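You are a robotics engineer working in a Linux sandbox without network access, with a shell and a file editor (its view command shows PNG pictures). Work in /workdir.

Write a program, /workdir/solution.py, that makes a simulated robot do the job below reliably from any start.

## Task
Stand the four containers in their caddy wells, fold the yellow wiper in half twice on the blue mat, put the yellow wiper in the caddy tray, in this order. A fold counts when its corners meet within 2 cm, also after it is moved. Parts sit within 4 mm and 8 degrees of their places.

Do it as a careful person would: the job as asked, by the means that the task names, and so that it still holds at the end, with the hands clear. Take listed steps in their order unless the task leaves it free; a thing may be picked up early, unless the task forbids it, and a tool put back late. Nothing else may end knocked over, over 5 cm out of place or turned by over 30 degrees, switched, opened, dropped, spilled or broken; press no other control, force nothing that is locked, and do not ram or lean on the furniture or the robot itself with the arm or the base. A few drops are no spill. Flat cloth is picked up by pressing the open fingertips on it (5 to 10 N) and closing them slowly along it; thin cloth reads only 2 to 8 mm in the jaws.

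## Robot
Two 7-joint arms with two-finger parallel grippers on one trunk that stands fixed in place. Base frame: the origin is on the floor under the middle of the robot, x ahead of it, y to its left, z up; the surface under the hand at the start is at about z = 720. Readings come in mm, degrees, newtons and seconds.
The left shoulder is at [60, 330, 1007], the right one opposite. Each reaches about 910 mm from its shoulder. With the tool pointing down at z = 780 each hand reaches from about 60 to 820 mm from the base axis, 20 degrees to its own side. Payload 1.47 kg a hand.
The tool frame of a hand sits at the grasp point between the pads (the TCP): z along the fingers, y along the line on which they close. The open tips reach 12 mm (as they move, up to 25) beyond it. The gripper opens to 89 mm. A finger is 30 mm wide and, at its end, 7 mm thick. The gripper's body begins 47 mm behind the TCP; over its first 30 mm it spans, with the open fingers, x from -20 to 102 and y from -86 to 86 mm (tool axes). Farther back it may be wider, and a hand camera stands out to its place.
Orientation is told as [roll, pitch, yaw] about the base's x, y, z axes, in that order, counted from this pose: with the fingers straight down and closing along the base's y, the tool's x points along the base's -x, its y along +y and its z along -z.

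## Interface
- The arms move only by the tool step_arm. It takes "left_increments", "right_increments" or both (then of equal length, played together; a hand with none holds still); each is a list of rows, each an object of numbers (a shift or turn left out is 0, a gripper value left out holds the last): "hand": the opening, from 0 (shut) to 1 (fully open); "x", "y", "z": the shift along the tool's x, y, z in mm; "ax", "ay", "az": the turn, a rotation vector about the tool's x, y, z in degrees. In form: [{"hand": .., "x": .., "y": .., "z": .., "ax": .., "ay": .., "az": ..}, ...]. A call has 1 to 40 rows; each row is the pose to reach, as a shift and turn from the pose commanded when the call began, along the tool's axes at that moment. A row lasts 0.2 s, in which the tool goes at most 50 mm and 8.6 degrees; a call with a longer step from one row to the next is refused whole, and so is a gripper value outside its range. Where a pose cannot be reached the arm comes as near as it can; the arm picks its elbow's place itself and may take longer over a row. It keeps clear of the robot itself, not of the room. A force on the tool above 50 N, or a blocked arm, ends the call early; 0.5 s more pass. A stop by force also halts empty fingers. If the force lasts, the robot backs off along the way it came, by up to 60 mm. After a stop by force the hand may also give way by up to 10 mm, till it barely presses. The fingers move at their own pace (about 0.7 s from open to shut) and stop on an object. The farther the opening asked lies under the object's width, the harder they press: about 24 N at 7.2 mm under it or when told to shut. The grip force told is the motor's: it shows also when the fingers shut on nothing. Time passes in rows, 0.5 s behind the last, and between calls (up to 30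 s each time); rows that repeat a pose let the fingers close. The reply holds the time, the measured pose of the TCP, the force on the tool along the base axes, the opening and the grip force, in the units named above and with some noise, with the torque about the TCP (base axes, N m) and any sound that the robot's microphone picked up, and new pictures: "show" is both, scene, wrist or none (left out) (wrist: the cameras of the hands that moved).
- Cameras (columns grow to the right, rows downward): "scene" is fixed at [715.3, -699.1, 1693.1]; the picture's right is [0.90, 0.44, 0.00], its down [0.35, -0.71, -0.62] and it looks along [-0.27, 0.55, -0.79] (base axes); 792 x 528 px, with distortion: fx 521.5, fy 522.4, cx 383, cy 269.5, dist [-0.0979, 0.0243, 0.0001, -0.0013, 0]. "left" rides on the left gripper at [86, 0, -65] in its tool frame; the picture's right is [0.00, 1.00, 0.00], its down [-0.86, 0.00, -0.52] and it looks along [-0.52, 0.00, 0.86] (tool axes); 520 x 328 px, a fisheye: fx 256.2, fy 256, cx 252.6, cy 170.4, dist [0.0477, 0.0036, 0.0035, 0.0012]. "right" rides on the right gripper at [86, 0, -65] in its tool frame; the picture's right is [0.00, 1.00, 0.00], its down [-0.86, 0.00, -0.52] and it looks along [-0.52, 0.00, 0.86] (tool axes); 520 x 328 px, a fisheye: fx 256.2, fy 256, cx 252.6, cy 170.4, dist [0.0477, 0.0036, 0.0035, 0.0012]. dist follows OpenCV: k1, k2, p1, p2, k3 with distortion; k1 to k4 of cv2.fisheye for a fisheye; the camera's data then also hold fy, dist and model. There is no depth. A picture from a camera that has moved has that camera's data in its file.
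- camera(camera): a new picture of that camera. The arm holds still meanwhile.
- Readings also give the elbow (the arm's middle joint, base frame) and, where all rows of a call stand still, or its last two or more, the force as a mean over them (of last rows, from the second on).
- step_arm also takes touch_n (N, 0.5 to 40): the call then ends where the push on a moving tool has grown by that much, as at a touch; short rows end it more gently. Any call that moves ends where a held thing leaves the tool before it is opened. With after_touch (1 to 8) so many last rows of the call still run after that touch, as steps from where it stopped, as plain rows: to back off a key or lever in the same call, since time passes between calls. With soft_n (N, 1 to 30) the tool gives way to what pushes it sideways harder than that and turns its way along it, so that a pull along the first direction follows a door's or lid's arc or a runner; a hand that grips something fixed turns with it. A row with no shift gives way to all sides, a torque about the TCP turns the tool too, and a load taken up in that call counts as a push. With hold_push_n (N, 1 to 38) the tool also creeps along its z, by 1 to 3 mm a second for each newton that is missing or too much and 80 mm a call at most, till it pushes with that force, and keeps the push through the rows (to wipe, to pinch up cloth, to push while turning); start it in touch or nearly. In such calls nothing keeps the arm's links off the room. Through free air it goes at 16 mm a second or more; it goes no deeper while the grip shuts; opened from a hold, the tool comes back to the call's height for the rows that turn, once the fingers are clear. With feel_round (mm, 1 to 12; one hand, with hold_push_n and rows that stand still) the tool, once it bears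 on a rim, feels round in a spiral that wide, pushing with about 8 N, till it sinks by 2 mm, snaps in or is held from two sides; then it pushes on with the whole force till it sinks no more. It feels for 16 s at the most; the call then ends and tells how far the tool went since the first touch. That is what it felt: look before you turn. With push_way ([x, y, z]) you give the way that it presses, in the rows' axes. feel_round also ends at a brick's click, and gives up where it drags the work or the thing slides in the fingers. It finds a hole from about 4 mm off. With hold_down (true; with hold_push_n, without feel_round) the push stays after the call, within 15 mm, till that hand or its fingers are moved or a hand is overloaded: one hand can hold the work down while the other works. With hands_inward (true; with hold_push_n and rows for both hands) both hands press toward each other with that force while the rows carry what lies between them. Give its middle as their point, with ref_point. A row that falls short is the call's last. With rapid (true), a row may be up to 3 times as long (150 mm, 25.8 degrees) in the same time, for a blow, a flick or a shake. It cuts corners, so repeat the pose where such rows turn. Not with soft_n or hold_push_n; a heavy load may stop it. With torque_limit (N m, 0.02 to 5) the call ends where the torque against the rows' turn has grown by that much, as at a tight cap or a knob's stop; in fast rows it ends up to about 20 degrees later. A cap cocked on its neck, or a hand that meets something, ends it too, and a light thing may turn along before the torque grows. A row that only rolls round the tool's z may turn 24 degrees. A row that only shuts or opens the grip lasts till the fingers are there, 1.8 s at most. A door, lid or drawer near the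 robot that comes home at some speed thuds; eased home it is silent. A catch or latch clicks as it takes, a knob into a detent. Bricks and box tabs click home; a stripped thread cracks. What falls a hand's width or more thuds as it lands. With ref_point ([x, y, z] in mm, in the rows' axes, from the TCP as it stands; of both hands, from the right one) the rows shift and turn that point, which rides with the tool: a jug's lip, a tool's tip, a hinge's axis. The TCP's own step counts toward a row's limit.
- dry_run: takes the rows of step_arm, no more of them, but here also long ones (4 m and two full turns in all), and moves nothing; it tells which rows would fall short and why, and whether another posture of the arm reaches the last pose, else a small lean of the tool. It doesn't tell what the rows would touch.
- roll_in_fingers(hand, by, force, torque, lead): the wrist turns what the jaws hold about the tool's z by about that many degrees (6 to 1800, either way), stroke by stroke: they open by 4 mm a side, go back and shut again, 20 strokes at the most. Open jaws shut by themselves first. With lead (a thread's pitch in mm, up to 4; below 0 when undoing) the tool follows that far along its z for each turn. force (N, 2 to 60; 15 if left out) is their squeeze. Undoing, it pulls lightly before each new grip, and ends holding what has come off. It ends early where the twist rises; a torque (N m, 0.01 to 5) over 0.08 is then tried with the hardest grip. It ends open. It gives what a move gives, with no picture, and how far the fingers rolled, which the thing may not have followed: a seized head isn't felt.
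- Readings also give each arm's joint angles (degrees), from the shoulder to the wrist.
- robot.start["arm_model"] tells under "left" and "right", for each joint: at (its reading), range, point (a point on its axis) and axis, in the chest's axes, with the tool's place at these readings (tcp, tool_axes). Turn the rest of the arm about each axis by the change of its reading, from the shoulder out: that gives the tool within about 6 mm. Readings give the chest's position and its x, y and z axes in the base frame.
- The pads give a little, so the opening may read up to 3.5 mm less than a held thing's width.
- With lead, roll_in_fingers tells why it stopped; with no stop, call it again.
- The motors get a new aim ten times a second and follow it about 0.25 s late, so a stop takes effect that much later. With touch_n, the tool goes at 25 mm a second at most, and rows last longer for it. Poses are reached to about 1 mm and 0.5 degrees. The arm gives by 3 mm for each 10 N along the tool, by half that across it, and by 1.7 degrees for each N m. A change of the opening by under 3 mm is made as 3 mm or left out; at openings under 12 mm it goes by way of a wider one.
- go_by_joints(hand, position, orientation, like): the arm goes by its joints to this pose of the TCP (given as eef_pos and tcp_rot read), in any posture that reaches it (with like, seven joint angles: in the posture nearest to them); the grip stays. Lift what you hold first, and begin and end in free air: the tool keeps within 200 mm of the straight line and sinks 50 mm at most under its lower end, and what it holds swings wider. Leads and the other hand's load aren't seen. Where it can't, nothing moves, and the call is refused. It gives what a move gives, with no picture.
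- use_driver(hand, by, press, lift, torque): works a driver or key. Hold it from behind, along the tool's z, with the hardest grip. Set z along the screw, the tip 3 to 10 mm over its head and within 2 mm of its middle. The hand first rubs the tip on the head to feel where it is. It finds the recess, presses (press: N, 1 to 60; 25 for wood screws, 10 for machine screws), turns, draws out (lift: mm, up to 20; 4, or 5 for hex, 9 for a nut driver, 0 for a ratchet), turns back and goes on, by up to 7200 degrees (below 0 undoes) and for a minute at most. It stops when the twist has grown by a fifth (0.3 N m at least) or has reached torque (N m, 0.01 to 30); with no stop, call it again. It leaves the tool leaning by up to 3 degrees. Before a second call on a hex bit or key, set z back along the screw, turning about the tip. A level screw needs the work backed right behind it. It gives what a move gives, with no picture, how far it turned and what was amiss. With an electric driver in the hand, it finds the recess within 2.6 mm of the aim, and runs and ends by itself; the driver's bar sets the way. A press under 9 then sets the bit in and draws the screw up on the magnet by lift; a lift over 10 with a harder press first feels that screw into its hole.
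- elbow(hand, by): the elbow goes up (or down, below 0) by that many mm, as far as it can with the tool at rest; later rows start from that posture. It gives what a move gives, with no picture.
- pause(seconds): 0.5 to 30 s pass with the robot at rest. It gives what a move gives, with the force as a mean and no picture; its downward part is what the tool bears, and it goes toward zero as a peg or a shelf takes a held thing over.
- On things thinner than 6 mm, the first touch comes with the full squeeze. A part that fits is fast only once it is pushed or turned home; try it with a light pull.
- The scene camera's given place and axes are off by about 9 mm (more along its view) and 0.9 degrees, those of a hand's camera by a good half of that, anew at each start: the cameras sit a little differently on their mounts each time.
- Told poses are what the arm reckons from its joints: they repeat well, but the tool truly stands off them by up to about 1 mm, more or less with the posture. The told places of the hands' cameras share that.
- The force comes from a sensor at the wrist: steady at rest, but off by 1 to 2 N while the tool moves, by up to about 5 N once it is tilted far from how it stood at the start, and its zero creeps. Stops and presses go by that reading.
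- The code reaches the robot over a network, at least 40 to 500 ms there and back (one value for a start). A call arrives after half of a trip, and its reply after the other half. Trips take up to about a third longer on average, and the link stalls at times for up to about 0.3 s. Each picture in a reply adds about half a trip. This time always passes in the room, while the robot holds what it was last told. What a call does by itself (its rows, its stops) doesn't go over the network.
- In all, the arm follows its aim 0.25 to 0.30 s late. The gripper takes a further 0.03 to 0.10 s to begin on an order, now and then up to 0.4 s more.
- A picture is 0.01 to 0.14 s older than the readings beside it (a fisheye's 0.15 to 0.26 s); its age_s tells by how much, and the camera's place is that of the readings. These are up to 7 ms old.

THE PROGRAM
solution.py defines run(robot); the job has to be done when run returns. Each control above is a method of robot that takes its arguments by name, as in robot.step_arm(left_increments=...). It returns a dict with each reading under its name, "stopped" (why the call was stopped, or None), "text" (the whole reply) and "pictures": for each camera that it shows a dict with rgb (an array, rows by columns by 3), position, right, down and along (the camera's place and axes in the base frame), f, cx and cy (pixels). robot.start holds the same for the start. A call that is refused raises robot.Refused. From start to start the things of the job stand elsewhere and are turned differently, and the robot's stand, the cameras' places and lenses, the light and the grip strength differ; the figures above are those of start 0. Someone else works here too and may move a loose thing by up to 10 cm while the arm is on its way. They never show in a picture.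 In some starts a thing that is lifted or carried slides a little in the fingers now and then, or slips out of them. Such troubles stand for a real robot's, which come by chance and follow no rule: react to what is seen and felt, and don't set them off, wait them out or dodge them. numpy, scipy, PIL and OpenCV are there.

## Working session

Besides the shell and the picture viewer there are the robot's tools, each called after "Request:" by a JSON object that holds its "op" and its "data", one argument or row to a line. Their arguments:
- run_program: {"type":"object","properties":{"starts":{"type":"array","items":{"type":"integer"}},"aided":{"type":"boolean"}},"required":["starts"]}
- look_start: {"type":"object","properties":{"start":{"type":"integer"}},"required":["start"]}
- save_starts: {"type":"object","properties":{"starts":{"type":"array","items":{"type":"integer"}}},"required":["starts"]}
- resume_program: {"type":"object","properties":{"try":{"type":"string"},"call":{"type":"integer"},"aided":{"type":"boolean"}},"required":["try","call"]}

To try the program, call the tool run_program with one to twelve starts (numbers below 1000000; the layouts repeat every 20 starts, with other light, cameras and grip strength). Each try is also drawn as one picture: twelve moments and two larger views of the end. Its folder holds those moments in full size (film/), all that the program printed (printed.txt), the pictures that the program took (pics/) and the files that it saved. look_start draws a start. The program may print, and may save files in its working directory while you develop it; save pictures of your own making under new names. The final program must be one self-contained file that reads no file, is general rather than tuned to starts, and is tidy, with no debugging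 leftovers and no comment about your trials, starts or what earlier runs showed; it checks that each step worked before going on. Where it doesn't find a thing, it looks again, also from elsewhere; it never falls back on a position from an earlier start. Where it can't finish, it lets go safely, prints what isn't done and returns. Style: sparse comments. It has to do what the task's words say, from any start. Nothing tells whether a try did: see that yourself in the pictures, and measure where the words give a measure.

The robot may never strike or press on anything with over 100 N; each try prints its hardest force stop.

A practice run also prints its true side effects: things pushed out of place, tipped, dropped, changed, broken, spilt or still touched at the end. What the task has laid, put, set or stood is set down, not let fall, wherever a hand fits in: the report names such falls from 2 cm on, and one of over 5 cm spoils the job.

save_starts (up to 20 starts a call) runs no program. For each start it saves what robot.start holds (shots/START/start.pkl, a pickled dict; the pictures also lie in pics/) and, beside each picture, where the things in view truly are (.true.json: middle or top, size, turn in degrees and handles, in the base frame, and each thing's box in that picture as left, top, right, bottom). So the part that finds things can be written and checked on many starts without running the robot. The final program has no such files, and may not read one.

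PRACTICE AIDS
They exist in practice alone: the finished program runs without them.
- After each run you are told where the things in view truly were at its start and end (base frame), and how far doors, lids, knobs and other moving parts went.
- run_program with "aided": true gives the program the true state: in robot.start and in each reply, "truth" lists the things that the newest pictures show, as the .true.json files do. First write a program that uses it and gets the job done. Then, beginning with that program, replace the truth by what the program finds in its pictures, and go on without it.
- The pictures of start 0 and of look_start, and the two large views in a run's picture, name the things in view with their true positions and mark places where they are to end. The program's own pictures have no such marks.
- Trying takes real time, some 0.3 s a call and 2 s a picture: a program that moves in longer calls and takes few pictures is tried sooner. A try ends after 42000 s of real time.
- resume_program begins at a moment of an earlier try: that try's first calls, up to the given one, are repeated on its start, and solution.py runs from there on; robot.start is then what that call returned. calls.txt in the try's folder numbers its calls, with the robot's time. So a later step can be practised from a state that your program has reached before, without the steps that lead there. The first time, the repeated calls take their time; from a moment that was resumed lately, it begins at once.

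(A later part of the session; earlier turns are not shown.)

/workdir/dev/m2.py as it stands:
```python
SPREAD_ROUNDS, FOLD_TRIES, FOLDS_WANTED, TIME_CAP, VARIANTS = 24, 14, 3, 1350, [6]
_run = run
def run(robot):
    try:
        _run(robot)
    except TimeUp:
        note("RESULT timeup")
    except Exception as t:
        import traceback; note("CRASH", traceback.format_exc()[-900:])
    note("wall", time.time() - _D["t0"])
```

```bash
cd /workdir && ls && wc -l src/*.py dev/m2.py dev/m3.py && cat mk.sh && ls runs | tail -20
```

```text
__pycache__
dev
mk.sh
pics
runs
shots
solution.py
src
src_142
src_146
start0
   284 src/p1_base.py
   441 src/p2_vision.py
   576 src/p3_bench.py
   658 src/p4_cloth.py
    10 dev/m2.py
    30 dev/m3.py
  1999 total
#!/bin/sh
cd /workdir; cat src/p*.py dev/dbg.py "$@" > solution.py; python3 -m py_compile solution.py
146_start56
146_start57
146_start58
146_start59
146_start60
146_start61
146_start62
146_start63
148_start102
148_start84
148_start85
148_start86
148_start87
148_start88
148_start89
148_start90
148_start91
148_start92
148_start93
148_start94
```

```bash
cd /workdir && cat src/p1_base.py
```

```text
"""Stand four containers in their wells, fold the wiper twice and put it in the tray.

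Lengths are in mm, angles in degrees, all in the base frame.
"""
import itertools
from collections import namedtuple
from contextlib import suppress

import cv2
import numpy as np
from scipy import ndimage
from scipy.optimize import least_squares
from scipy.spatial.transform import Rotation

HANDS = ("left", "right")
SIDE = {"left": 1, "right": -1}
OTHER = {"left": "right", "right": "left"}
SHOULDER = {"left": np.array([60.0, 330.0, 1007.0]), "right": np.array([60.0, -330.0, 1007.0])}
ARM_SPAN, WRIST_BACK, WRIST_SIDE = 649.0, 247.0, 76.0
CAMERA_MOUNT = np.array([86.0, 0.0, -65.0])
JAW_SPAN, FINGERTIP = 89.0, 24.0
MAT_Z, MAT_DEPTH = 720.0, 410.0
VIEW_PITCH = 19.0

# A tool pose: yaw 0 has the camera on the robot's side, pitch tips the fingers toward the camera, roll sideways.
Pose = namedtuple("Pose", "x y z yaw pitch roll", defaults=(0.0, 0.0))


class Trouble(Exception):
    """A step did not work and may be tried again."""


def heading(angle):
    return np.array([np.cos(np.radians(angle)), np.sin(np.radians(angle))])


def bearing(v):
    return np.degrees(np.arctan2(v[1], v[0]))


def wrap(angle, period=360.0):
    return (angle + period / 2) % period - period / 2


def norm(v):
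    return np.linalg.norm(v, axis=-1)


def unit(v):
    return v / max(norm(v), 1e-9)


def lift(xy, z):
    xy = np.asarray(xy, float)
    return np.concatenate([xy, np.broadcast_to(z, xy.shape[:-1])[..., None]], -1)


def tool_axes(yaw, pitch=0.0, roll=0.0):
    return Rotation.from_euler("xyz", [roll, pitch, yaw], degrees=True).as_matrix() @ np.diag([-1.0, 1.0, -1.0])


def turn_of(step):
    """At most how far the tool turns in a step from one pose to another."""
    return np.hypot(np.abs(step[..., 3]) + np.abs(step[..., 5]), step[..., 4])


def azimuth(hand, xy):
    return bearing(np.asarray(xy[:2]) - SHOULDER[hand][:2])


def wrist_turn(hand, pose):
    """Turn of the last joint from its middle, which has the camera pointing away from the shoulder."""
    return wrap(pose.yaw - azimuth(hand, pose) - 180)


def wound(hand, pose):
    """The pose, its yaw counted the way round that keeps the wrist off its stops."""
    return pose._replace(yaw=azimuth(hand, pose) + 180 + wrist_turn(hand, pose))


def wrist(pose):
    return pose[:3] - WRIST_BACK * tool_axes(*pose[3:])[:, 2]


def arm_span(hand, pose):
    """The distance from the shoulder to the wrist."""
    along, q = tool_axes(*pose[3:])[:, 2], wrist(pose) - SHOULDER[hand]
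    return np.hypot(q @ along, norm(q - (q @ along) * along) - WRIST_SIDE)


def reach_margin(hand, pose):
    return min(ARM_SPAN - arm_span(hand, pose), arm_span(hand, pose) - 170)


def reachable(hand, pose, margin=12.0, turn=155.0):
    return reach_margin(hand, pose) > margin and abs(wrist_turn(hand, pose)) < turn


def fingertips(pose):
    return pose[:3] + FINGERTIP * tool_axes(*pose[3:])[:, 2]


def tilted(pose, tilt):
    """The pose, tilted about the fingertips so that they point this way (degrees along x and y)."""
    axes = Rotation.from_rotvec([tilt[1], -tilt[0], 0], degrees=True).as_matrix() @ tool_axes(*pose[3:])
    roll, pitch, yaw = Rotation.from_matrix(axes * [-1, 1, -1]).as_euler("xyz", degrees=True)
    return Pose(*(fingertips(pose) - FINGERTIP * axes[:, 2]), pose.yaw + wrap(yaw - pose.yaw), pitch, roll)


def over_mat(xy, height, yaw):
    """The upright pose that has the fingertips this high over the mat."""
    return Pose(xy[0], xy[1], MAT_Z + FINGERTIP + height, yaw)


def within_reach(hand, pose, least_span=205.0):
    """The pose, tilted as far as the arm needs to reach it."""
    for tilt in np.arange(0, 36, 1.0) * np.sign(arm_span(hand, pose) - ARM_SPAN / 2):
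        found = tilted(pose, tilt * heading(azimuth(hand, pose)))
        if least_span < arm_span(hand, found) < ARM_SPAN - 15:
            break
    return found


def view_pose(xy, height, yaw, pitch=VIEW_PITCH):
    """The pose that puts the hand's camera this high over a point of the mat."""
    return Pose(*(lift(xy, MAT_Z + height) - tool_axes(yaw, pitch) @ CAMERA_MOUNT), yaw, pitch)


class View:
    """A fisheye picture with its camera; `mount` corrects the camera's told place and axes, `gain` its colour cast."""

    def __init__(self, picture, mount, gain):
        self.picture = picture
        self.rgb = (np.asarray(picture["rgb"]) * gain).astype(np.float32)
        self.remount(mount)

    def remount(self, mount):
        told = np.array([self.picture[k] for k in ("right", "down", "along")], float).T
        self.origin = np.array(self.picture["position"], float) + told @ mount[:3]
        self.axes = told @ Rotation.from_rotvec(mount[3:], degrees=True).as_matrix()

    def _radius(self, t):
        k, s = self.picture["dist"], t * t
        return t * (1 + s * (k[0] + s * (k[1] + s * (k[2] + s * k[3]))))

    def project(self, points):
        c, q = self.picture, (np.asarray(points, float) - self.origin) @ self.axes
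        r = np.maximum(np.hypot(q[..., 0], q[..., 1]), 1e-9)
        scale = self._radius(np.arctan2(r, q[..., 2])) / r
        return q[..., :2] * scale[..., None] * [c["f"], c["fy"]] + [c["cx"], c["cy"]]

    def rays(self, pixels):
        c = self.picture
        q = (np.asarray(pixels, float) - [c["cx"], c["cy"]]) / [c["f"], c["fy"]]
        r = np.maximum(norm(q), 1e-9)
        grid = np.linspace(0, 1.5, 600)
        t = np.interp(r, self._radius(grid), grid)
        return lift(q * (np.sin(t) / r)[..., None], np.cos(t)) @ self.axes.T

    def on_plane(self, pixels, z):
        d = self.rays(pixels)
        return self.origin[:2] + d[..., :2] * ((z - self.origin[2]) / np.minimum(d[..., 2], -1e-3))[..., None]

    def sees(self, points, border):
        uv = self.project(points)
        return np.all((uv > border) & (uv < np.array(self.rgb.shape[1::-1]) - border), -1)

    def sample(self, image, points):
        """The image's values at these points of the room, zero outside the picture."""
        uv = self.project(points)
        count = uv.size // 2
        padded = np.zeros((-(-count // 512) * 512, 2), np.float32)
        padded[:count] = uv.reshape(-1, 2)
        out = cv2.remap(image, padded.reshape(-1, 512, 2), None, cv2.INTER_LINEAR)
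        return out.reshape((-1,) + image.shape[2:])[:count].reshape(uv.shape[:-1] + image.shape[2:])


class Arms:
    """Straight moves in the base frame, for one hand or both."""

    def __init__(self, robot):
        self.robot = robot
        self.state = robot.start

    def read(self, hand, name):
        return np.array(self.state[f"{hand}_{name}"], float)

    def frame(self, hand):
        roll, pitch, yaw = self.read(hand, "tcp_rot")
        return self.read(hand, "eef_pos"), tool_axes(yaw, pitch, roll)

    def pose(self, hand):
        """The measured pose, its yaw counted the way that the wrist is wound."""
        position, (roll, pitch, yaw) = self.read(hand, "eef_pos"), self.read(hand, "tcp_rot")
        wound = azimuth(hand, position) + 180 + SIDE[hand] * self.read(hand, "joint angles")[6]
        return Pose(*position, wound + wrap(yaw - wound), pitch, roll)

    def width(self, hand):
        return float(self.read(hand, "grip_width"))

    def rows(self, hand, poses, opening=None):
        position, axes = self.frame(hand)
        rows = []
        for pose in poses:
            shift = axes.T @ (np.array(pose[:3]) - position)
            turn = Rotation.from_matrix(axes.T @ tool_axes(*pose[3:])).as_rotvec(degrees=True)
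            rows.append(dict(zip(("x", "y", "z", "ax", "ay", "az"), map(float, [*shift, *turn]))))
            if opening is not None:
                rows[-1]["hand"] = float(np.clip(opening / JAW_SPAN, 0, 1))
        return rows

    def send(self, rows, **options):
        try:
            self.state = self.robot.step_arm(**{f"{h}_increments": r for h, r in rows.items()}, **options)
        except self.robot.Refused as refusal:
            raise Trouble(f"a move was refused ({refusal})") from refusal
        short(self)  #D
        return self.state["stopped"]

    def play(self, tracks, opening=None, **options):
        """Pass through these poses, one a row, with rows put in where a step is too long."""
        paths = np.array([[self.pose(h), *track] for h, track in tracks.items()])
        paths[..., 3] = np.unwrap(paths[..., 3], period=360)
        steps = np.diff(paths, axis=1)
        parts = 1 + np.maximum(norm(steps[..., :3]) / 49.5, turn_of(steps) / 8.4).max(0).astype(int)
        paths = paths[:, :1] + np.cumsum(np.repeat(steps / parts[:, None], parts, 1), 1)
        for first in range(0, paths.shape[1], 40):
            stopped = self.send({h: self.rows(h, p[first:first + 40], opening) for h, p in zip(tracks, paths)}, **options)
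            if stopped:
                return stopped
        return None

    def move(self, goals, speed=200.0, opening=None, rest=0, **options):
        """Go straight to the goals."""
        legs, steps = {}, 1
        for hand, goal in goals.items():
            legs[hand] = start, end = np.array([self.pose(hand), wound(hand, goal)])
            steps = max(steps, norm(end[:3] - start[:3]) / (0.2 * speed), turn_of(end - start) / 8)
        shares = np.r_[np.linspace(0, 1, int(np.ceil(steps)) + 1)[1:], np.ones(rest)]
        return self.play({h: [Pose(*(a + (b - a) * s)) for s in shares] for h, (a, b) in legs.items()},
                         opening, **options)

    def go(self, goals, **options):
        stopped = self.move(goals, **options)
        short = [h for h, goal in goals.items() if norm(self.read(h, "eef_pos") - goal[:3]) > 8]
        if stopped or short:
            raise Trouble(f"a move ended early ({stopped or 'out of reach'})")

    def rise(self, hands, z, **options):
        low = {h: self.pose(h)._replace(z=z) for h in hands if self.pose(h).z < z - 2}
        low = {h: pose if reach_margin(h, pose) > 8 else within_reach(h, pose) for h, pose in low.items()}
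        if low:
            self.move(low, **options)

    def grip(self, hands, opening):
        return self.send({h: [{"hand": float(np.clip(opening / JAW_SPAN, 0, 1))}] for h in hands})

    def feel_down(self, hand, z, force=4.0, speed=12.0):
        """Lower the hand to z or to a touch; tells whether it touched."""
        return bool(self.move({hand: self.pose(hand)._replace(z=z)}, speed=speed, touch_n=force))

    def raise_elbows(self, hands=HANDS):
        """Straight moves let the elbows sink sideways, where they meet the trunk or the other arm."""
        for hand in hands:
            aside = (self.read(hand, "elbow") - SHOULDER[hand])[:2] @ heading(azimuth(hand, self.pose(hand)) + 90)
            if abs(aside) > 60:
                before = np.r_[self.pose(hand), self.state["t"]]  #D
                with suppress(self.robot.Refused):
                    self.state = self.robot.elbow(hand=hand, by=250)
                note("  elbow", hand, round(aside), round((self.read(hand, "elbow") - SHOULDER[hand])[:2] @ heading(azimuth(hand, self.pose(hand)) + 90)), np.r_[self.pose(hand), self.state["t"]] - before)  #D

    def park(self, hands):
        """Bring the hands to their own sides, with the elbows up."""
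        homes = {h: Pose(380.0, 550.0 if h == "left" else -480.0, 1020.0, 180.0) for h in hands}
        away = [h for h in hands if norm(self.read(h, "eef_pos") - homes[h][:3]) > 10]
        self.rise(away, 930.0)
        if away:
            self.move({h: homes[h] for h in away}, speed=240)
        for hand in away:
            if abs(self.read(hand, "joint angles")[2]) > 35 or norm(self.read(hand, "eef_pos") - homes[hand][:3]) > 10:
                like = [-SIDE[hand] * azimuth(hand, homes[hand]), -20, 0, 125, 0, 75, 0]
                with suppress(self.robot.Refused):
                    self.state = self.robot.go_by_joints(hand=hand, position=list(homes[hand][:3]),
                                                         orientation=[0, 0, 180], like=[float(a) for a in like])
```

```bash
cd /workdir && cat src/p2_vision.py
```

```text
# ---------------------------------------------------------------- seeing

MAT_COLOUR = np.array([100.0, 130.0, 166.0])
UP = np.array([0.0, 0.0, 1.0])

# body: the height of its wide part; bands and lid: (height, radius, colour) on the side and on top;
# well: its place from the tray's middle.
Container = namedtuple("Container", "name radius height body grasp bands lid well rim_radius")
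VIAL = Container("lens fluid vial", 11.5, 88, 88, 81, ((16, 11.5, "warm"), (42, 11.5, "white"), (79, 11, "orange")),
                 (88, 11, "orange"), (139.5, 20.0), 13.7)
SWABS = Container("swab canister", 16.5, 106, 106, 86, ((25, 15.7, "white"), (48, 15.7, "white"), (98, 16.5, "green")),
                  (106, 16.3, "green"), (139.5, -95.8), 18.0)
DUSTER = Container("duster can", 20.5, 125, 125, 92,
                   ((20, 20.5, "red"), (52, 20.5, "white"), (93, 20.5, "red"), (116, 17.5, "dark")),
                   (125, 17.5, "grey"), (139.5, -35.9), 22.9)
RINSE = Container("rinse bottle", 25.5, 140, 90, 96, ((18, 25.5, "white"), (85, 25.5, "white"), (110, 12.6, "blue")),
                  (117, 12.6, "blue"), (139.5, 81.7), 28.1)
CONTAINERS = (VIAL, SWABS, DUSTER, RINSE)
WELL_TOP, TRAY_TOP, CADDY_FLOOR = 754.0, 741.3, 724.0
TRAY_HALF = np.array([101.4, 115.7])


def plane_grid(centre, half, step):
    """Points of a top view whose rows run along x and whose columns run along y."""
    hx, hy = np.broadcast_to(half, 2)
    xs, ys = np.arange(-hx, hx + 1e-6, step), np.arange(-hy, hy + 1e-6, step)
    return np.stack(np.meshgrid(xs, ys, indexing="ij"), -1) + centre


def turned(points, angle):
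    return np.asarray(points) @ np.array([heading(angle), heading(angle + 90)])


def peak_offsets(profiles, offsets):
    """Place and height of each profile's peak, between the samples."""
    best = np.clip(profiles.argmax(1), 1, len(offsets) - 2)
    a, b, c = (profiles[np.arange(len(best)), best + k] for k in (-1, 0, 1))
    shift = np.clip((a - c) / np.minimum(2 * (a - 2 * b + c), -1e-9), -1, 1)
    return offsets[best] + shift * (offsets[1] - offsets[0]), b


def blueness(view):
    r, b = view.rgb[..., 0], view.rgb[..., 2]
    return cv2.GaussianBlur((b - r) / (b + r + 20), (0, 0), 1.0)


def white_balance(view):
    """The gains that give the bluest wide area of a picture the mat's hue."""
    lit = (view.rgb.min(-1) > 40) & (view.rgb.max(-1) < 252)
    blue = blueness(view)[lit]
    gain = MAT_COLOUR / np.median(view.rgb[lit][blue > np.percentile(blue, 90) - 0.03], axis=0)
    return gain / gain[1]


def mat_colour(view):
    blue = blueness(view) > 0.17
    return np.median(view.rgb[blue], axis=0) if blue.sum() > 2000 else MAT_COLOUR


def colour_maps(view):
    """Which pixels have which colour, judged against the mat's own."""
    gain = MAT_COLOUR * [0.85, 0.96, 1.02] / mat_colour(view)
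    gain = gain.mean() * (gain / gain.mean()) ** 0.7
    hsv = cv2.cvtColor(cv2.GaussianBlur(view.rgb * gain / 255, (0, 0), 0.7).astype(np.float32), cv2.COLOR_RGB2HSV)
    hue, sat, value = wrap(hsv[..., 0] - 150) + 150, hsv[..., 1], hsv[..., 2]
    mat_hue = cv2.cvtColor((mat_colour(view) * gain / 255).astype(np.float32)[None, None], cv2.COLOR_RGB2HSV)[0, 0, 0]
    maps = {"red": (hue < 11) & (sat > 0.35),
            "orange": (hue > 9) & (hue < np.where(view.picture["rgb"][..., 0] > 250, 44, 37)) & (sat > 0.26) & (value > 0.25),
            "warm": (hue < 37) & (sat > 0.15) | (value < 0.25),
            "green": (hue > 95) & (hue < 175) & (sat > 0.27) & (value > 0.15),
            "blue": (hue < 255) & ((hue > 205) & (sat > 0.63) | (hue > mat_hue + 8) & (sat > 0.25)),
            "white": (sat < 0.33) & (value > 0.36),
            "grey": (sat < 0.3) & (value < 0.8),
            "dark": (sat < 0.45) & (value < 0.42),
            "yellow": (hue > 39) & (hue < 75) & (sat > 0.42) & (value > 0.15)}
    return {name: cv2.GaussianBlur(m.astype(np.float32), (0, 0), 1.0) for name, m in maps.items()}


def mat_edge_pixels(view, middle, turn, search):
    """Pixels on the mat's near and far edge, each with the sign of its side."""
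    colour = mat_colour(view)
    chroma = cv2.GaussianBlur((view.rgb[..., 2] - view.rgb[..., 0]) / (colour[2] - colour[0]), (0, 0), 0.8)
    offsets = np.arange(-search, search + 0.1, 0.5)
    pixels, sides = [np.zeros((0, 2))], [np.zeros(0)]
    for side in (-1, 1):
        out = side * heading(turn)
        line = [middle, 0] + out * MAT_DEPTH / 2 + np.arange(-800, 800, 8)[:, None] * heading(turn + 90)
        line = line[view.sees(lift(line, MAT_Z), 14) & (norm(line - view.origin[:2]) < 1.7 * (view.origin[2] - MAT_Z))]
        if not len(line):
            continue
        across = lift(line[:, None] + offsets[:, None] * out, MAT_Z)
        where, _ = peak_offsets(-ndimage.gaussian_filter1d(view.sample(chroma, across), 3, order=1), offsets)
        edge = line + where[:, None] * out
        inner, outer = (view.sample(chroma, lift(edge + d * out, MAT_Z)) for d in (-7, 7))
        good = (inner > 0.55) & (np.abs(outer) < 0.4 * inner) & (np.abs(where) < search - 1)
        pixels.append(view.project(lift(edge[good], MAT_Z)))
        sides.append(np.full(good.sum(), side))
    return np.concatenate(pixels), np.concatenate(sides)


def find_mat(views):
    """The x of the mat's middle, roughly."""
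    grid = plane_grid([550, 0], (450, 600), 3.0)
    steps = 0
    for view in views:
        blue = view.sample(np.where(blueness(view) > 0.15, 2, 1).astype(np.float32), lift(grid, MAT_Z))
        steps = steps + ((blue[4:] - blue[:-4]) * (blue[4:] * blue[:-4] > 0.9)).sum(1)
    span = int(round(MAT_DEPTH / 3))
    score = ndimage.gaussian_filter1d(steps[:-span] - steps[span:], 2)
    return grid[score.argmax() + 2, 0, 0] + MAT_DEPTH / 2


def caddy_rims(caddy):
    """Points on the rims of the wells and the tray, with their normals; caddy is the tray's x, y and turn."""
    ring, along = heading(np.arange(0, 360, 12)).T, np.linspace(-0.85, 0.85, 20)
    points = [lift(c.well + ring * c.rim_radius, WELL_TOP) for c in CONTAINERS]
    normals = [ring] * len(CONTAINERS)
    for out in heading(np.arange(0, 360, 90)).T:
        points.append(lift((out + along[:, None] * out[::-1]) * TRAY_HALF, TRAY_TOP))
        normals.append(np.tile(out, (len(along), 1)))
    points = np.concatenate(points)
    return lift(turned(points[:, :2], caddy[2]) + caddy[:2], points[:, 2]), turned(np.concatenate(normals), caddy[2])


def rim_pixels(view, caddy, search):
    """Which of the rim points show as a bright line nearby, and at which pixels."""
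    points, normals = caddy_rims(caddy)
    offsets = np.arange(-search - 3, search + 3.1, 0.25)
    across = points[:, None] + offsets[:, None] * lift(normals, 0)[:, None]
    profiles = view.sample(np.log(view.rgb[..., 0] + 5), across)
    ridge = -ndimage.gaussian_filter1d(profiles, 5, order=2)
    where, strength = peak_offsets(ridge[:, 10:-10], offsets[10:-10])
    found = points + where[:, None] * lift(normals, 0)
    good = ((strength > 0.001) & (np.abs(where) < search) & view.sees(points, 8)
            & (np.abs(view.sample(blueness(view), found)) < 0.16) & (profiles.min(1) > 3.3))
    return good, view.project(found)


def rim_errors(view, caddy, good, pixels):
    points, normals = caddy_rims(caddy)
    return ((view.on_plane(pixels, points[:, 2]) - points[:, :2]) * normals).sum(1)[good]


def fit_caddy(view, caddy, slack=1.2):
    """The caddy's pose near a guess, and the share of its rims that lie within the slack of where that pose has them."""
    for search in (slack + 2.8, slack + 1.3):
        good, pixels = rim_pixels(view, caddy, search)
        start = np.array(caddy, float)
        caddy = least_squares(lambda p: np.r_[(p - start) / 10, rim_errors(view, p, good, pixels)], start,
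                              loss="soft_l1", f_scale=0.5).x
    return caddy, np.sum(np.abs(rim_errors(view, caddy, good, pixels)) < slack) / len(good)


def find_caddy(view, centre, half, slack=1.2):
    """Search for the rims around a plain tray; gives the best pose and its share of rims."""
    grid, size = plane_grid(centre, np.add(half, 190), 2.0), 95
    grey = np.log(view.rgb[..., 1] + 5)
    ridges = []
    for z in (WELL_TOP, TRAY_TOP):
        top = view.sample(grey, lift(grid, z))
        ridge = np.clip(top - cv2.medianBlur(top, 5), 0, 0.1)
        ridges.append(cv2.GaussianBlur(ridge * (view.sample(blueness(view), lift(grid, z)) < 0.16), (0, 0), 1.0))
    speckle = ndimage.uniform_filter(ridges[1], 70)[size:-size, size:-size]
    guesses = []
    for turn in np.arange(-30, 31, 2.5):
        points, _ = caddy_rims(np.array([0, 0, turn]))
        score = -len(points) * speckle
        for ridge, z in zip(ridges, (WELL_TOP, TRAY_TOP)):
            pattern = np.zeros((2 * size + 1,) * 2, np.float32)
            cells = np.clip(np.round(points[points[:, 2] == z, :2] / 2).astype(int) + size, 0, 2 * size)
            pattern[cells[:, 0], cells[:, 1]] = 1
            score = score + cv2.matchTemplate(ridge, pattern, cv2.TM_CCORR)
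        i, j = np.unravel_index(score.argmax(), score.shape)
        guesses.append((score.max(), *grid[i + size, j + size], turn))
    return max((fit_caddy(view, np.array(g[1:]), slack) for g in sorted(guesses)[-3:]), key=lambda fit: fit[1])


def calibrate(views, middle, caddy):
    """Fit both camera mounts so that the mat's edges and the caddy's rims agree in all views."""
    guess = np.r_[np.zeros(12), middle, 0.0, caddy]
    spread = np.tile([4.0, 4.0, 5.0, 0.5, 0.5, 0.5], 2)
    mount = {"left": slice(0, 6), "right": slice(6, 12)}
    for search, rim_search in ((22, 0), (9, 0), (5, 4), (5, 2.5)):
        edges = [(v, h, *mat_edge_pixels(v, guess[12], guess[13], search)) for h in HANDS for v in views[h]]
        if rim_search == 4:
            guess[14:] = find_caddy(views["right"][0], guess[14:16], 20, 2.0)[0]
        rims = [(v, *rim_pixels(v, guess[14:], rim_search)) for v in views["right"] if rim_search]

        def errors(p):
            parts = [p[:12] / spread, (p[14:] - caddy) / 50]
            for view, hand, pixels, sides in edges:
                view.remount(p[mount[hand]])
                points = view.on_plane(pixels, MAT_Z)
                weight = 250 / norm(lift(points, MAT_Z) - view.origin)
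                parts.append(((points - [p[12], 0]) @ heading(p[13]) - sides * MAT_DEPTH / 2) * weight)
            return np.concatenate(parts + [rim_errors(v, p[14:], good, uv) for v, good, uv in rims])

        guess = least_squares(errors, guess, loss="soft_l1", f_scale=0.7).x
        left_over = errors(guess)[15:]
    if len(left_over) < 300 or np.median(np.abs(left_over)) > 1.0 or fit_caddy(views["right"][0], guess[14:])[1] < 0.35:
        raise Trouble("the mat's edges and the caddy's rims are not clear")
    return {h: guess[mount[h]] for h in HANDS}, guess[12], guess[14:]


def facing(view, feet, axis):
    """For containers on these feet: unit vectors across the axis, toward the camera and sideways, and the distance."""
    toward = view.origin - feet
    toward = toward - (toward @ axis)[:, None] * axis
    distance = np.maximum(norm(toward), 1e-3)
    toward = toward / distance[:, None]
    return toward[:, None], np.cross(axis, toward)[:, None], distance[:, None]


def colour_score(view, maps, container, feet, axis=UP):
    """How well the colours at each place are those of the container, from 0 to 1."""
    toward, sideways, distance = facing(view, feet, axis)
    around = np.radians([-45.0, 0.0, 45.0])[:, None]
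    total = weight = 0
    for height, radius, colour in container.bands:
        points = (feet[:, None] + (height + 5 * around) * axis
                  + radius * (np.cos(around) * toward + np.sin(around) * sideways))
        open_to_view = np.clip((distance[:, 0] - radius) / (0.25 * norm(view.origin - points[:, 1])), 0.05, 1)
        share = open_to_view * (1 if colour in ("white", "warm", "dark") else 2)
        total, weight = total + share * view.sample(maps[colour], points).mean(1), weight + share
    if axis is UP:
        height, radius, colour = container.lid
        around = np.radians([0.0, 90.0, 180.0, 270.0])[:, None]
        points = feet[:, None] + height * axis + 0.7 * radius * (np.cos(around) * toward + np.sin(around) * sideways)
        share = 0.5 if colour == "grey" else 1.2
        total, weight = total + share * view.sample(maps[colour], points).mean(1), weight + share
    return total / weight


def outline_score(view, container, feet, axis=UP):
    """How sharply the picture changes across the outline that the container would have at each place."""
    toward, sideways, distance = facing(view, feet, axis)
    gap = 1.2 * norm(view.origin - feet.mean(0) - 60 * axis) / view.picture["f"]
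    points, steps = [], []
    radius = container.bands[0][1]
    cosine = np.clip(radius / distance, 0, 1)[..., None]
    for side, height in itertools.product((-1, 1), np.linspace(8, 0.62 * container.height, 12)):
        out = cosine * toward + side * np.sqrt(1 - cosine ** 2) * sideways
        points.append(feet[:, None] + height * axis + radius * out)
        steps.append(out * gap)
    around = np.radians(np.arange(0, 360, 15))[:, None]
    out = np.cos(around) * toward + np.sin(around) * sideways
    points.append(feet[:, None] + container.lid[0] * axis + container.lid[1] * out)
    steps.append(out * gap)
    points, steps = np.concatenate(points, 1), np.concatenate(steps, 1)
    image = cv2.GaussianBlur(np.log(view.rgb + 15), (0, 0), 0.8)
    change = norm(view.sample(image, points + steps) - view.sample(image, points - steps))
    return np.sqrt(change * view.sees(points, 4)).mean(1)


def best_point(grid, score):
    i, j = np.unravel_index(score.argmax(), score.shape)
    return np.array([peak_offsets(score[None, :, j], grid[:, j, 0])[0][0],
                     peak_offsets(score[None, i, :], grid[i, :, 1])[0][0]])


def find_upright(views, container, centre, half, z=MAT_Z):
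    """Where the container stands, and how well its colours fit in the best view."""
    maps = [colour_maps(v) for v in views]
    grid = plane_grid(centre, half, 4.0)
    feet = lift(grid, z).reshape(-1, 3)
    score = sum(colour_score(v, m, container, feet) ** 3 for v, m in zip(views, maps))
    spot = best_point(grid, ndimage.gaussian_filter(score.reshape(grid.shape[:2]), 0.8))
    for half, step in ((8, 1.0), (1.5, 0.5)):
        grid = plane_grid(spot, half, step)
        feet = lift(grid, z).reshape(-1, 3)
        fits = [colour_score(v, m, container, feet) for v, m in zip(views, maps)]
        score = sum(outline_score(v, container, feet) * (fit.max() > 0.5) + 0.15 * fit for v, fit in zip(views, fits))
        spot = best_point(grid, score.reshape(grid.shape[:2]))
    return spot, max(colour_score(v, m, container, lift([spot], z))[0] for v, m in zip(views, maps))


def likeness(views, maps, container, feet, axis=UP):
    """How well colours and outline together fit the container at each place."""
    return np.mean([colour_score(v, m, container, feet, axis) ** 3 + 2 * outline_score(v, container, feet, axis)
                    for v, m in zip(views, maps)], 0)


def resting(container, middles, angle, tilt=0.0, z=MAT_Z):
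    """The feet and the axis of a container that lies at these places, flat or propped up at one end."""
    level, rise = heading(tilt)
    axis = lift(level * heading(angle), rise)
    foot = max(container.radius * level - min(container.body * rise, 0), -container.height * rise)
    return lift(middles - axis[:2] * container.height / 2, z + foot), axis


def find_lying(views, container, centre, half):
    """The middle and heading (foot to top) of a lying container and how well its colours fit, 0 if it rather stands."""
    maps = [colour_maps(v) for v in views]

    def colours(feet, axis):
        return [colour_score(v, m, container, feet, axis) for v, m in zip(views, maps)]

    def search(grid, angles, tilts, pivot=0.0, rough=False):
        best = (-1.0,)
        for angle, tilt in itertools.product(angles, tilts):
            middles = grid.reshape(-1, 2) - pivot * heading(angle)
            rest = resting(container, middles, angle, tilt)
            score = np.power(colours(*rest), 3).sum(0) if rough else likeness(views, maps, container, *rest)
            best = max(best, (score.max() - abs(tilt) / 200, *middles[score.argmax()], angle, tilt))
        return np.array(best[1:3]), *best[3:]

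    middle, angle, _ = search(plane_grid(centre, half, 8.0), np.arange(0, 360, 12), [0], rough=True)
    # Anything pale beside the cap has the colour of a white body, so the outline decides which way it points.
    cap = container.bands[-1][0] - container.height / 2
    middle, angle, tilt = search(plane_grid(middle + cap * heading(angle), 45, 3.0), np.arange(0, 360, 6), (0, -22, 22), cap)
    middle, angle, tilt = search(plane_grid(middle, 12, 2.0), angle + np.arange(-6, 7, 2), tilt + np.array([-11, 0, 11]))
    if container is VIAL:
        # Its glass has the hue of its cap, but is darker.
        foot, axis = resting(container, middle, angle, tilt)
        warmth = cv2.GaussianBlur(views[-1].rgb[..., 0] - views[-1].rgb[..., 2], (0, 0), 2)
        if np.diff(views[-1].sample(warmth, foot + np.outer([10, 78], axis))) < 0:
            angle, tilt = (angle + 180) % 360, -tilt
    middle, angle, tilt = search(plane_grid(middle, 8, 1.0), angle + np.arange(-2, 2.1), [tilt])
    lying, standing = resting(container, middle[None], angle, tilt), lift([find_upright(views, container, middle, 90)[0]], MAT_Z)
    lies = likeness(views, maps, container, *lying) > likeness(views, maps, container, standing)
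    note("  likeness", likeness(views, maps, container, *lying)[0], likeness(views, maps, container, standing)[0], tilt)  #D
    return middle, angle, np.max(colours(*lying) * lies)


# ---------------------------------------------------------------- seeing the wiper

CLOTH = 296.0
Corner = namedtuple("Corner", "tip legs quality")


def is_cloth(view, points, palest):
    """A mask of the points of a grid at which the wiper's yellow shows."""
    r, g, b = cv2.split(view.sample(view.rgb, points))
    warm = np.minimum(r, g)
    mask = ((warm - b) / (warm + b + 20) > palest) & (g > 0.68 * r)
    return cv2.morphologyEx(mask.astype(np.uint8), cv2.MORPH_OPEN, np.ones((3, 3), np.uint8))


class Outline:
    """The wiper's outline on the mat, as points 1 mm apart that run counterclockwise."""

    def __init__(self, view, centre, near_edge, z=MAT_Z + 2, palest=0.2):
        grid = plane_grid(centre, (260, 420), 1.0)
        mask = is_cloth(view, lift(grid, z), palest) & (grid[..., 0] > near_edge - 25)
        contours = cv2.findContours(mask, cv2.RETR_EXTERNAL, cv2.CHAIN_APPROX_NONE)[0]
        contour = max(contours, key=cv2.contourArea, default=None)
        if contour is None or cv2.contourArea(contour) < 1500:
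            raise Trouble("the wiper is not in view")
        self.origin = grid[0, 0]
        self.shade = cv2.GaussianBlur(np.log(view.sample(view.rgb[..., :2].min(-1), lift(grid, z)) + 10), (0, 0), 1.5)
        self.mask = cv2.drawContours(np.zeros_like(mask), [contour], 0, 1, -1)
        self.middle, self.depth = grid[self.mask > 0].mean(0), ndimage.distance_transform_edt(self.mask)
        line = ndimage.gaussian_filter1d(contour[:, 0, ::-1].astype(float), 1.5, axis=0, mode="wrap") + self.origin
        if cv2.contourArea(line.astype(np.float32), True) < 0:
            line = line[::-1]
        length = np.r_[0, np.cumsum(norm(np.diff(line, axis=0)))]
        self.points = np.stack([np.interp(np.arange(length[-1]), length, c) for c in line.T], -1)
        self.view, self.z = view, z

    def shown(self, points, border):
        return self.view.sees(lift(points, self.z), border)

    def at(self, image, points):
        return ndimage.map_coordinates(image, np.moveaxis(points - self.origin, -1, 0), order=1)

    def corners(self):
        """Tips of the outline, rated by how much they look like a bare corner of the cloth."""
        points, count = self.points, len(self.points)
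        ahead, behind = np.roll(points, -22, 0) - points, np.roll(points, 22, 0) - points
        opening = (bearing(behind.T) - bearing(ahead.T)) % 360
        found = []
        for i in np.flatnonzero((opening == ndimage.minimum_filter1d(opening, 31, mode="wrap")) & (opening < 135)):
            legs, anchors, bent = [], [], 0
            for way in (1, -1):
                leg = points[(i + way * np.arange(6, 36)) % count]
                _, spread, axes = np.linalg.svd(leg - leg.mean(0), full_matrices=False)
                legs.append(axes[0] * np.sign(axes[0] @ (leg[-1] - leg[0])))
                anchors.append(leg.mean(0))
                bent = max(bent, spread[1] / np.sqrt(len(leg)))
            legs = np.array(legs)
            angle = (bearing(legs[1]) - bearing(legs[0])) % 360
            if not 25 < angle < 150:
                continue
            tip = anchors[0] + legs[0] * np.linalg.solve((legs * [[1], [-1]]).T, anchors[1] - anchors[0])[0]
            blunt = norm(tip - points[i])
            patch = self.at(self.shade, tip + plane_grid([22, 22], 16, 2.0) @ legs)
            flaws = np.array([(angle - 90) / 22, bent / 1.2, max(blunt - 2.5, 0) / 4, patch.std() / 0.12])
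            found.append(Corner(tip if blunt < 8 else points[i], legs, 1 / (1 + flaws @ flaws)))
        return sorted(found, key=lambda corner: -corner.quality)

    def tips(self, direction):
        """The outermost tips on either side, of corners that point this way."""
        return self.points[(self.points @ heading(direction + np.array([-30, 30]))).argmax(0)]

    def is_plain(self, tip, direction):
        """Whether the cloth near a tip is free of the shadow and the bulges that a corner turned in under it makes."""
        inside = plane_grid([36, 36], 18, 2.0).reshape(-1, 2)
        inside = tip + turned(inside[inside.sum(1) < 88], direction + 135)
        shade = self.at(self.shade, np.vstack([inside[0], inside[self.shown(inside, 9)]]))
        ahead, behind = np.roll(self.points, -10, 0) - self.points, self.points - np.roll(self.points, 10, 0)
        bends, left = wrap(bearing(ahead.T) - bearing(behind.T)), (self.points - tip) @ heading(direction + 90) > 0
        near = (np.abs(norm(self.points - tip) - 55) < 31) & self.shown(self.points, 22)
        waves = sum(np.ptp(np.r_[0, bends[near & side]]) for side in (left, ~left))
        note("  PLAIN", np.ptp(shade), waves)  #D
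        return np.ptp(shade) < 0.24 and waves < 50

    def setback(self, tip, direction):
        """How far behind a tip the top layer ends, where its edge shows as a dark line."""
        depths, slopes, steps = np.meshgrid(np.arange(4.0, 40), np.linspace(-0.25, 0.25, 11), np.arange(8.0, 50, 2))
        found = 0
        for side in (-45, 45):
            along, out = heading(direction + side), heading(direction - side)
            lines = tip - steps[..., None] * along - (depths + slopes * steps)[..., None] * out
            outer, line, inner = (self.at(self.shade, lines + way * out) for way in (3.5, 0, -3.5))
            dark = np.median((np.minimum(outer, inner) - line) * (self.at(self.depth, lines) > 5), -1).max(0)
            if dark.max() > 0.025:
                found = max(found, depths[0, dark.argmax(), 0])
        return found

    def rectangle(self):
        """The middle, turn (within 45 degrees) and size of the rectangle that the outline's straight parts lie on."""
        points = self.points
        normals = bearing((np.roll(points, -8, 0) - np.roll(points, 8, 0)).T) - 90
        turn = np.degrees(np.angle(np.exp(4j * np.radians(normals)).sum())) / 4
        for width in (6.0, 3.0, 2.0):
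            weights = np.exp(-(wrap(normals - turn, 90) / width) ** 2) + 1e-9
            turn += np.average(wrap(normals - turn, 90), weights=weights)
        local = turned(points - self.middle, -turn)
        middle = self.middle + turned((np.percentile(local, 8, 0) + np.percentile(local, 92, 0)) / 2, turn)
        reach = np.array([np.median(self.extent(middle, turn + a, np.linspace(-50, 50, 11))) for a in (0, 90, 180, 270)])
        note("  rect", middle, turn, reach[:2] + reach[2:])  #D
        return middle + turned((reach[:2] - reach[2:]) / 2, turn), turn, reach[:2] + reach[2:]

    def extent(self, start, direction, offsets):
        """How far the wiper reaches in a direction, along lines at these offsets to its left."""
        steps = np.arange(0, 330, 0.5)
        lines = start + np.asarray(offsets)[:, None, None] * heading(direction + 90) + steps[:, None] * heading(direction)
        inside = self.at(self.mask.astype(np.float32), lines) > 0.5
        return np.where(inside.any(1), steps[-1] - steps[inside[:, ::-1].argmax(1)], 0)
```

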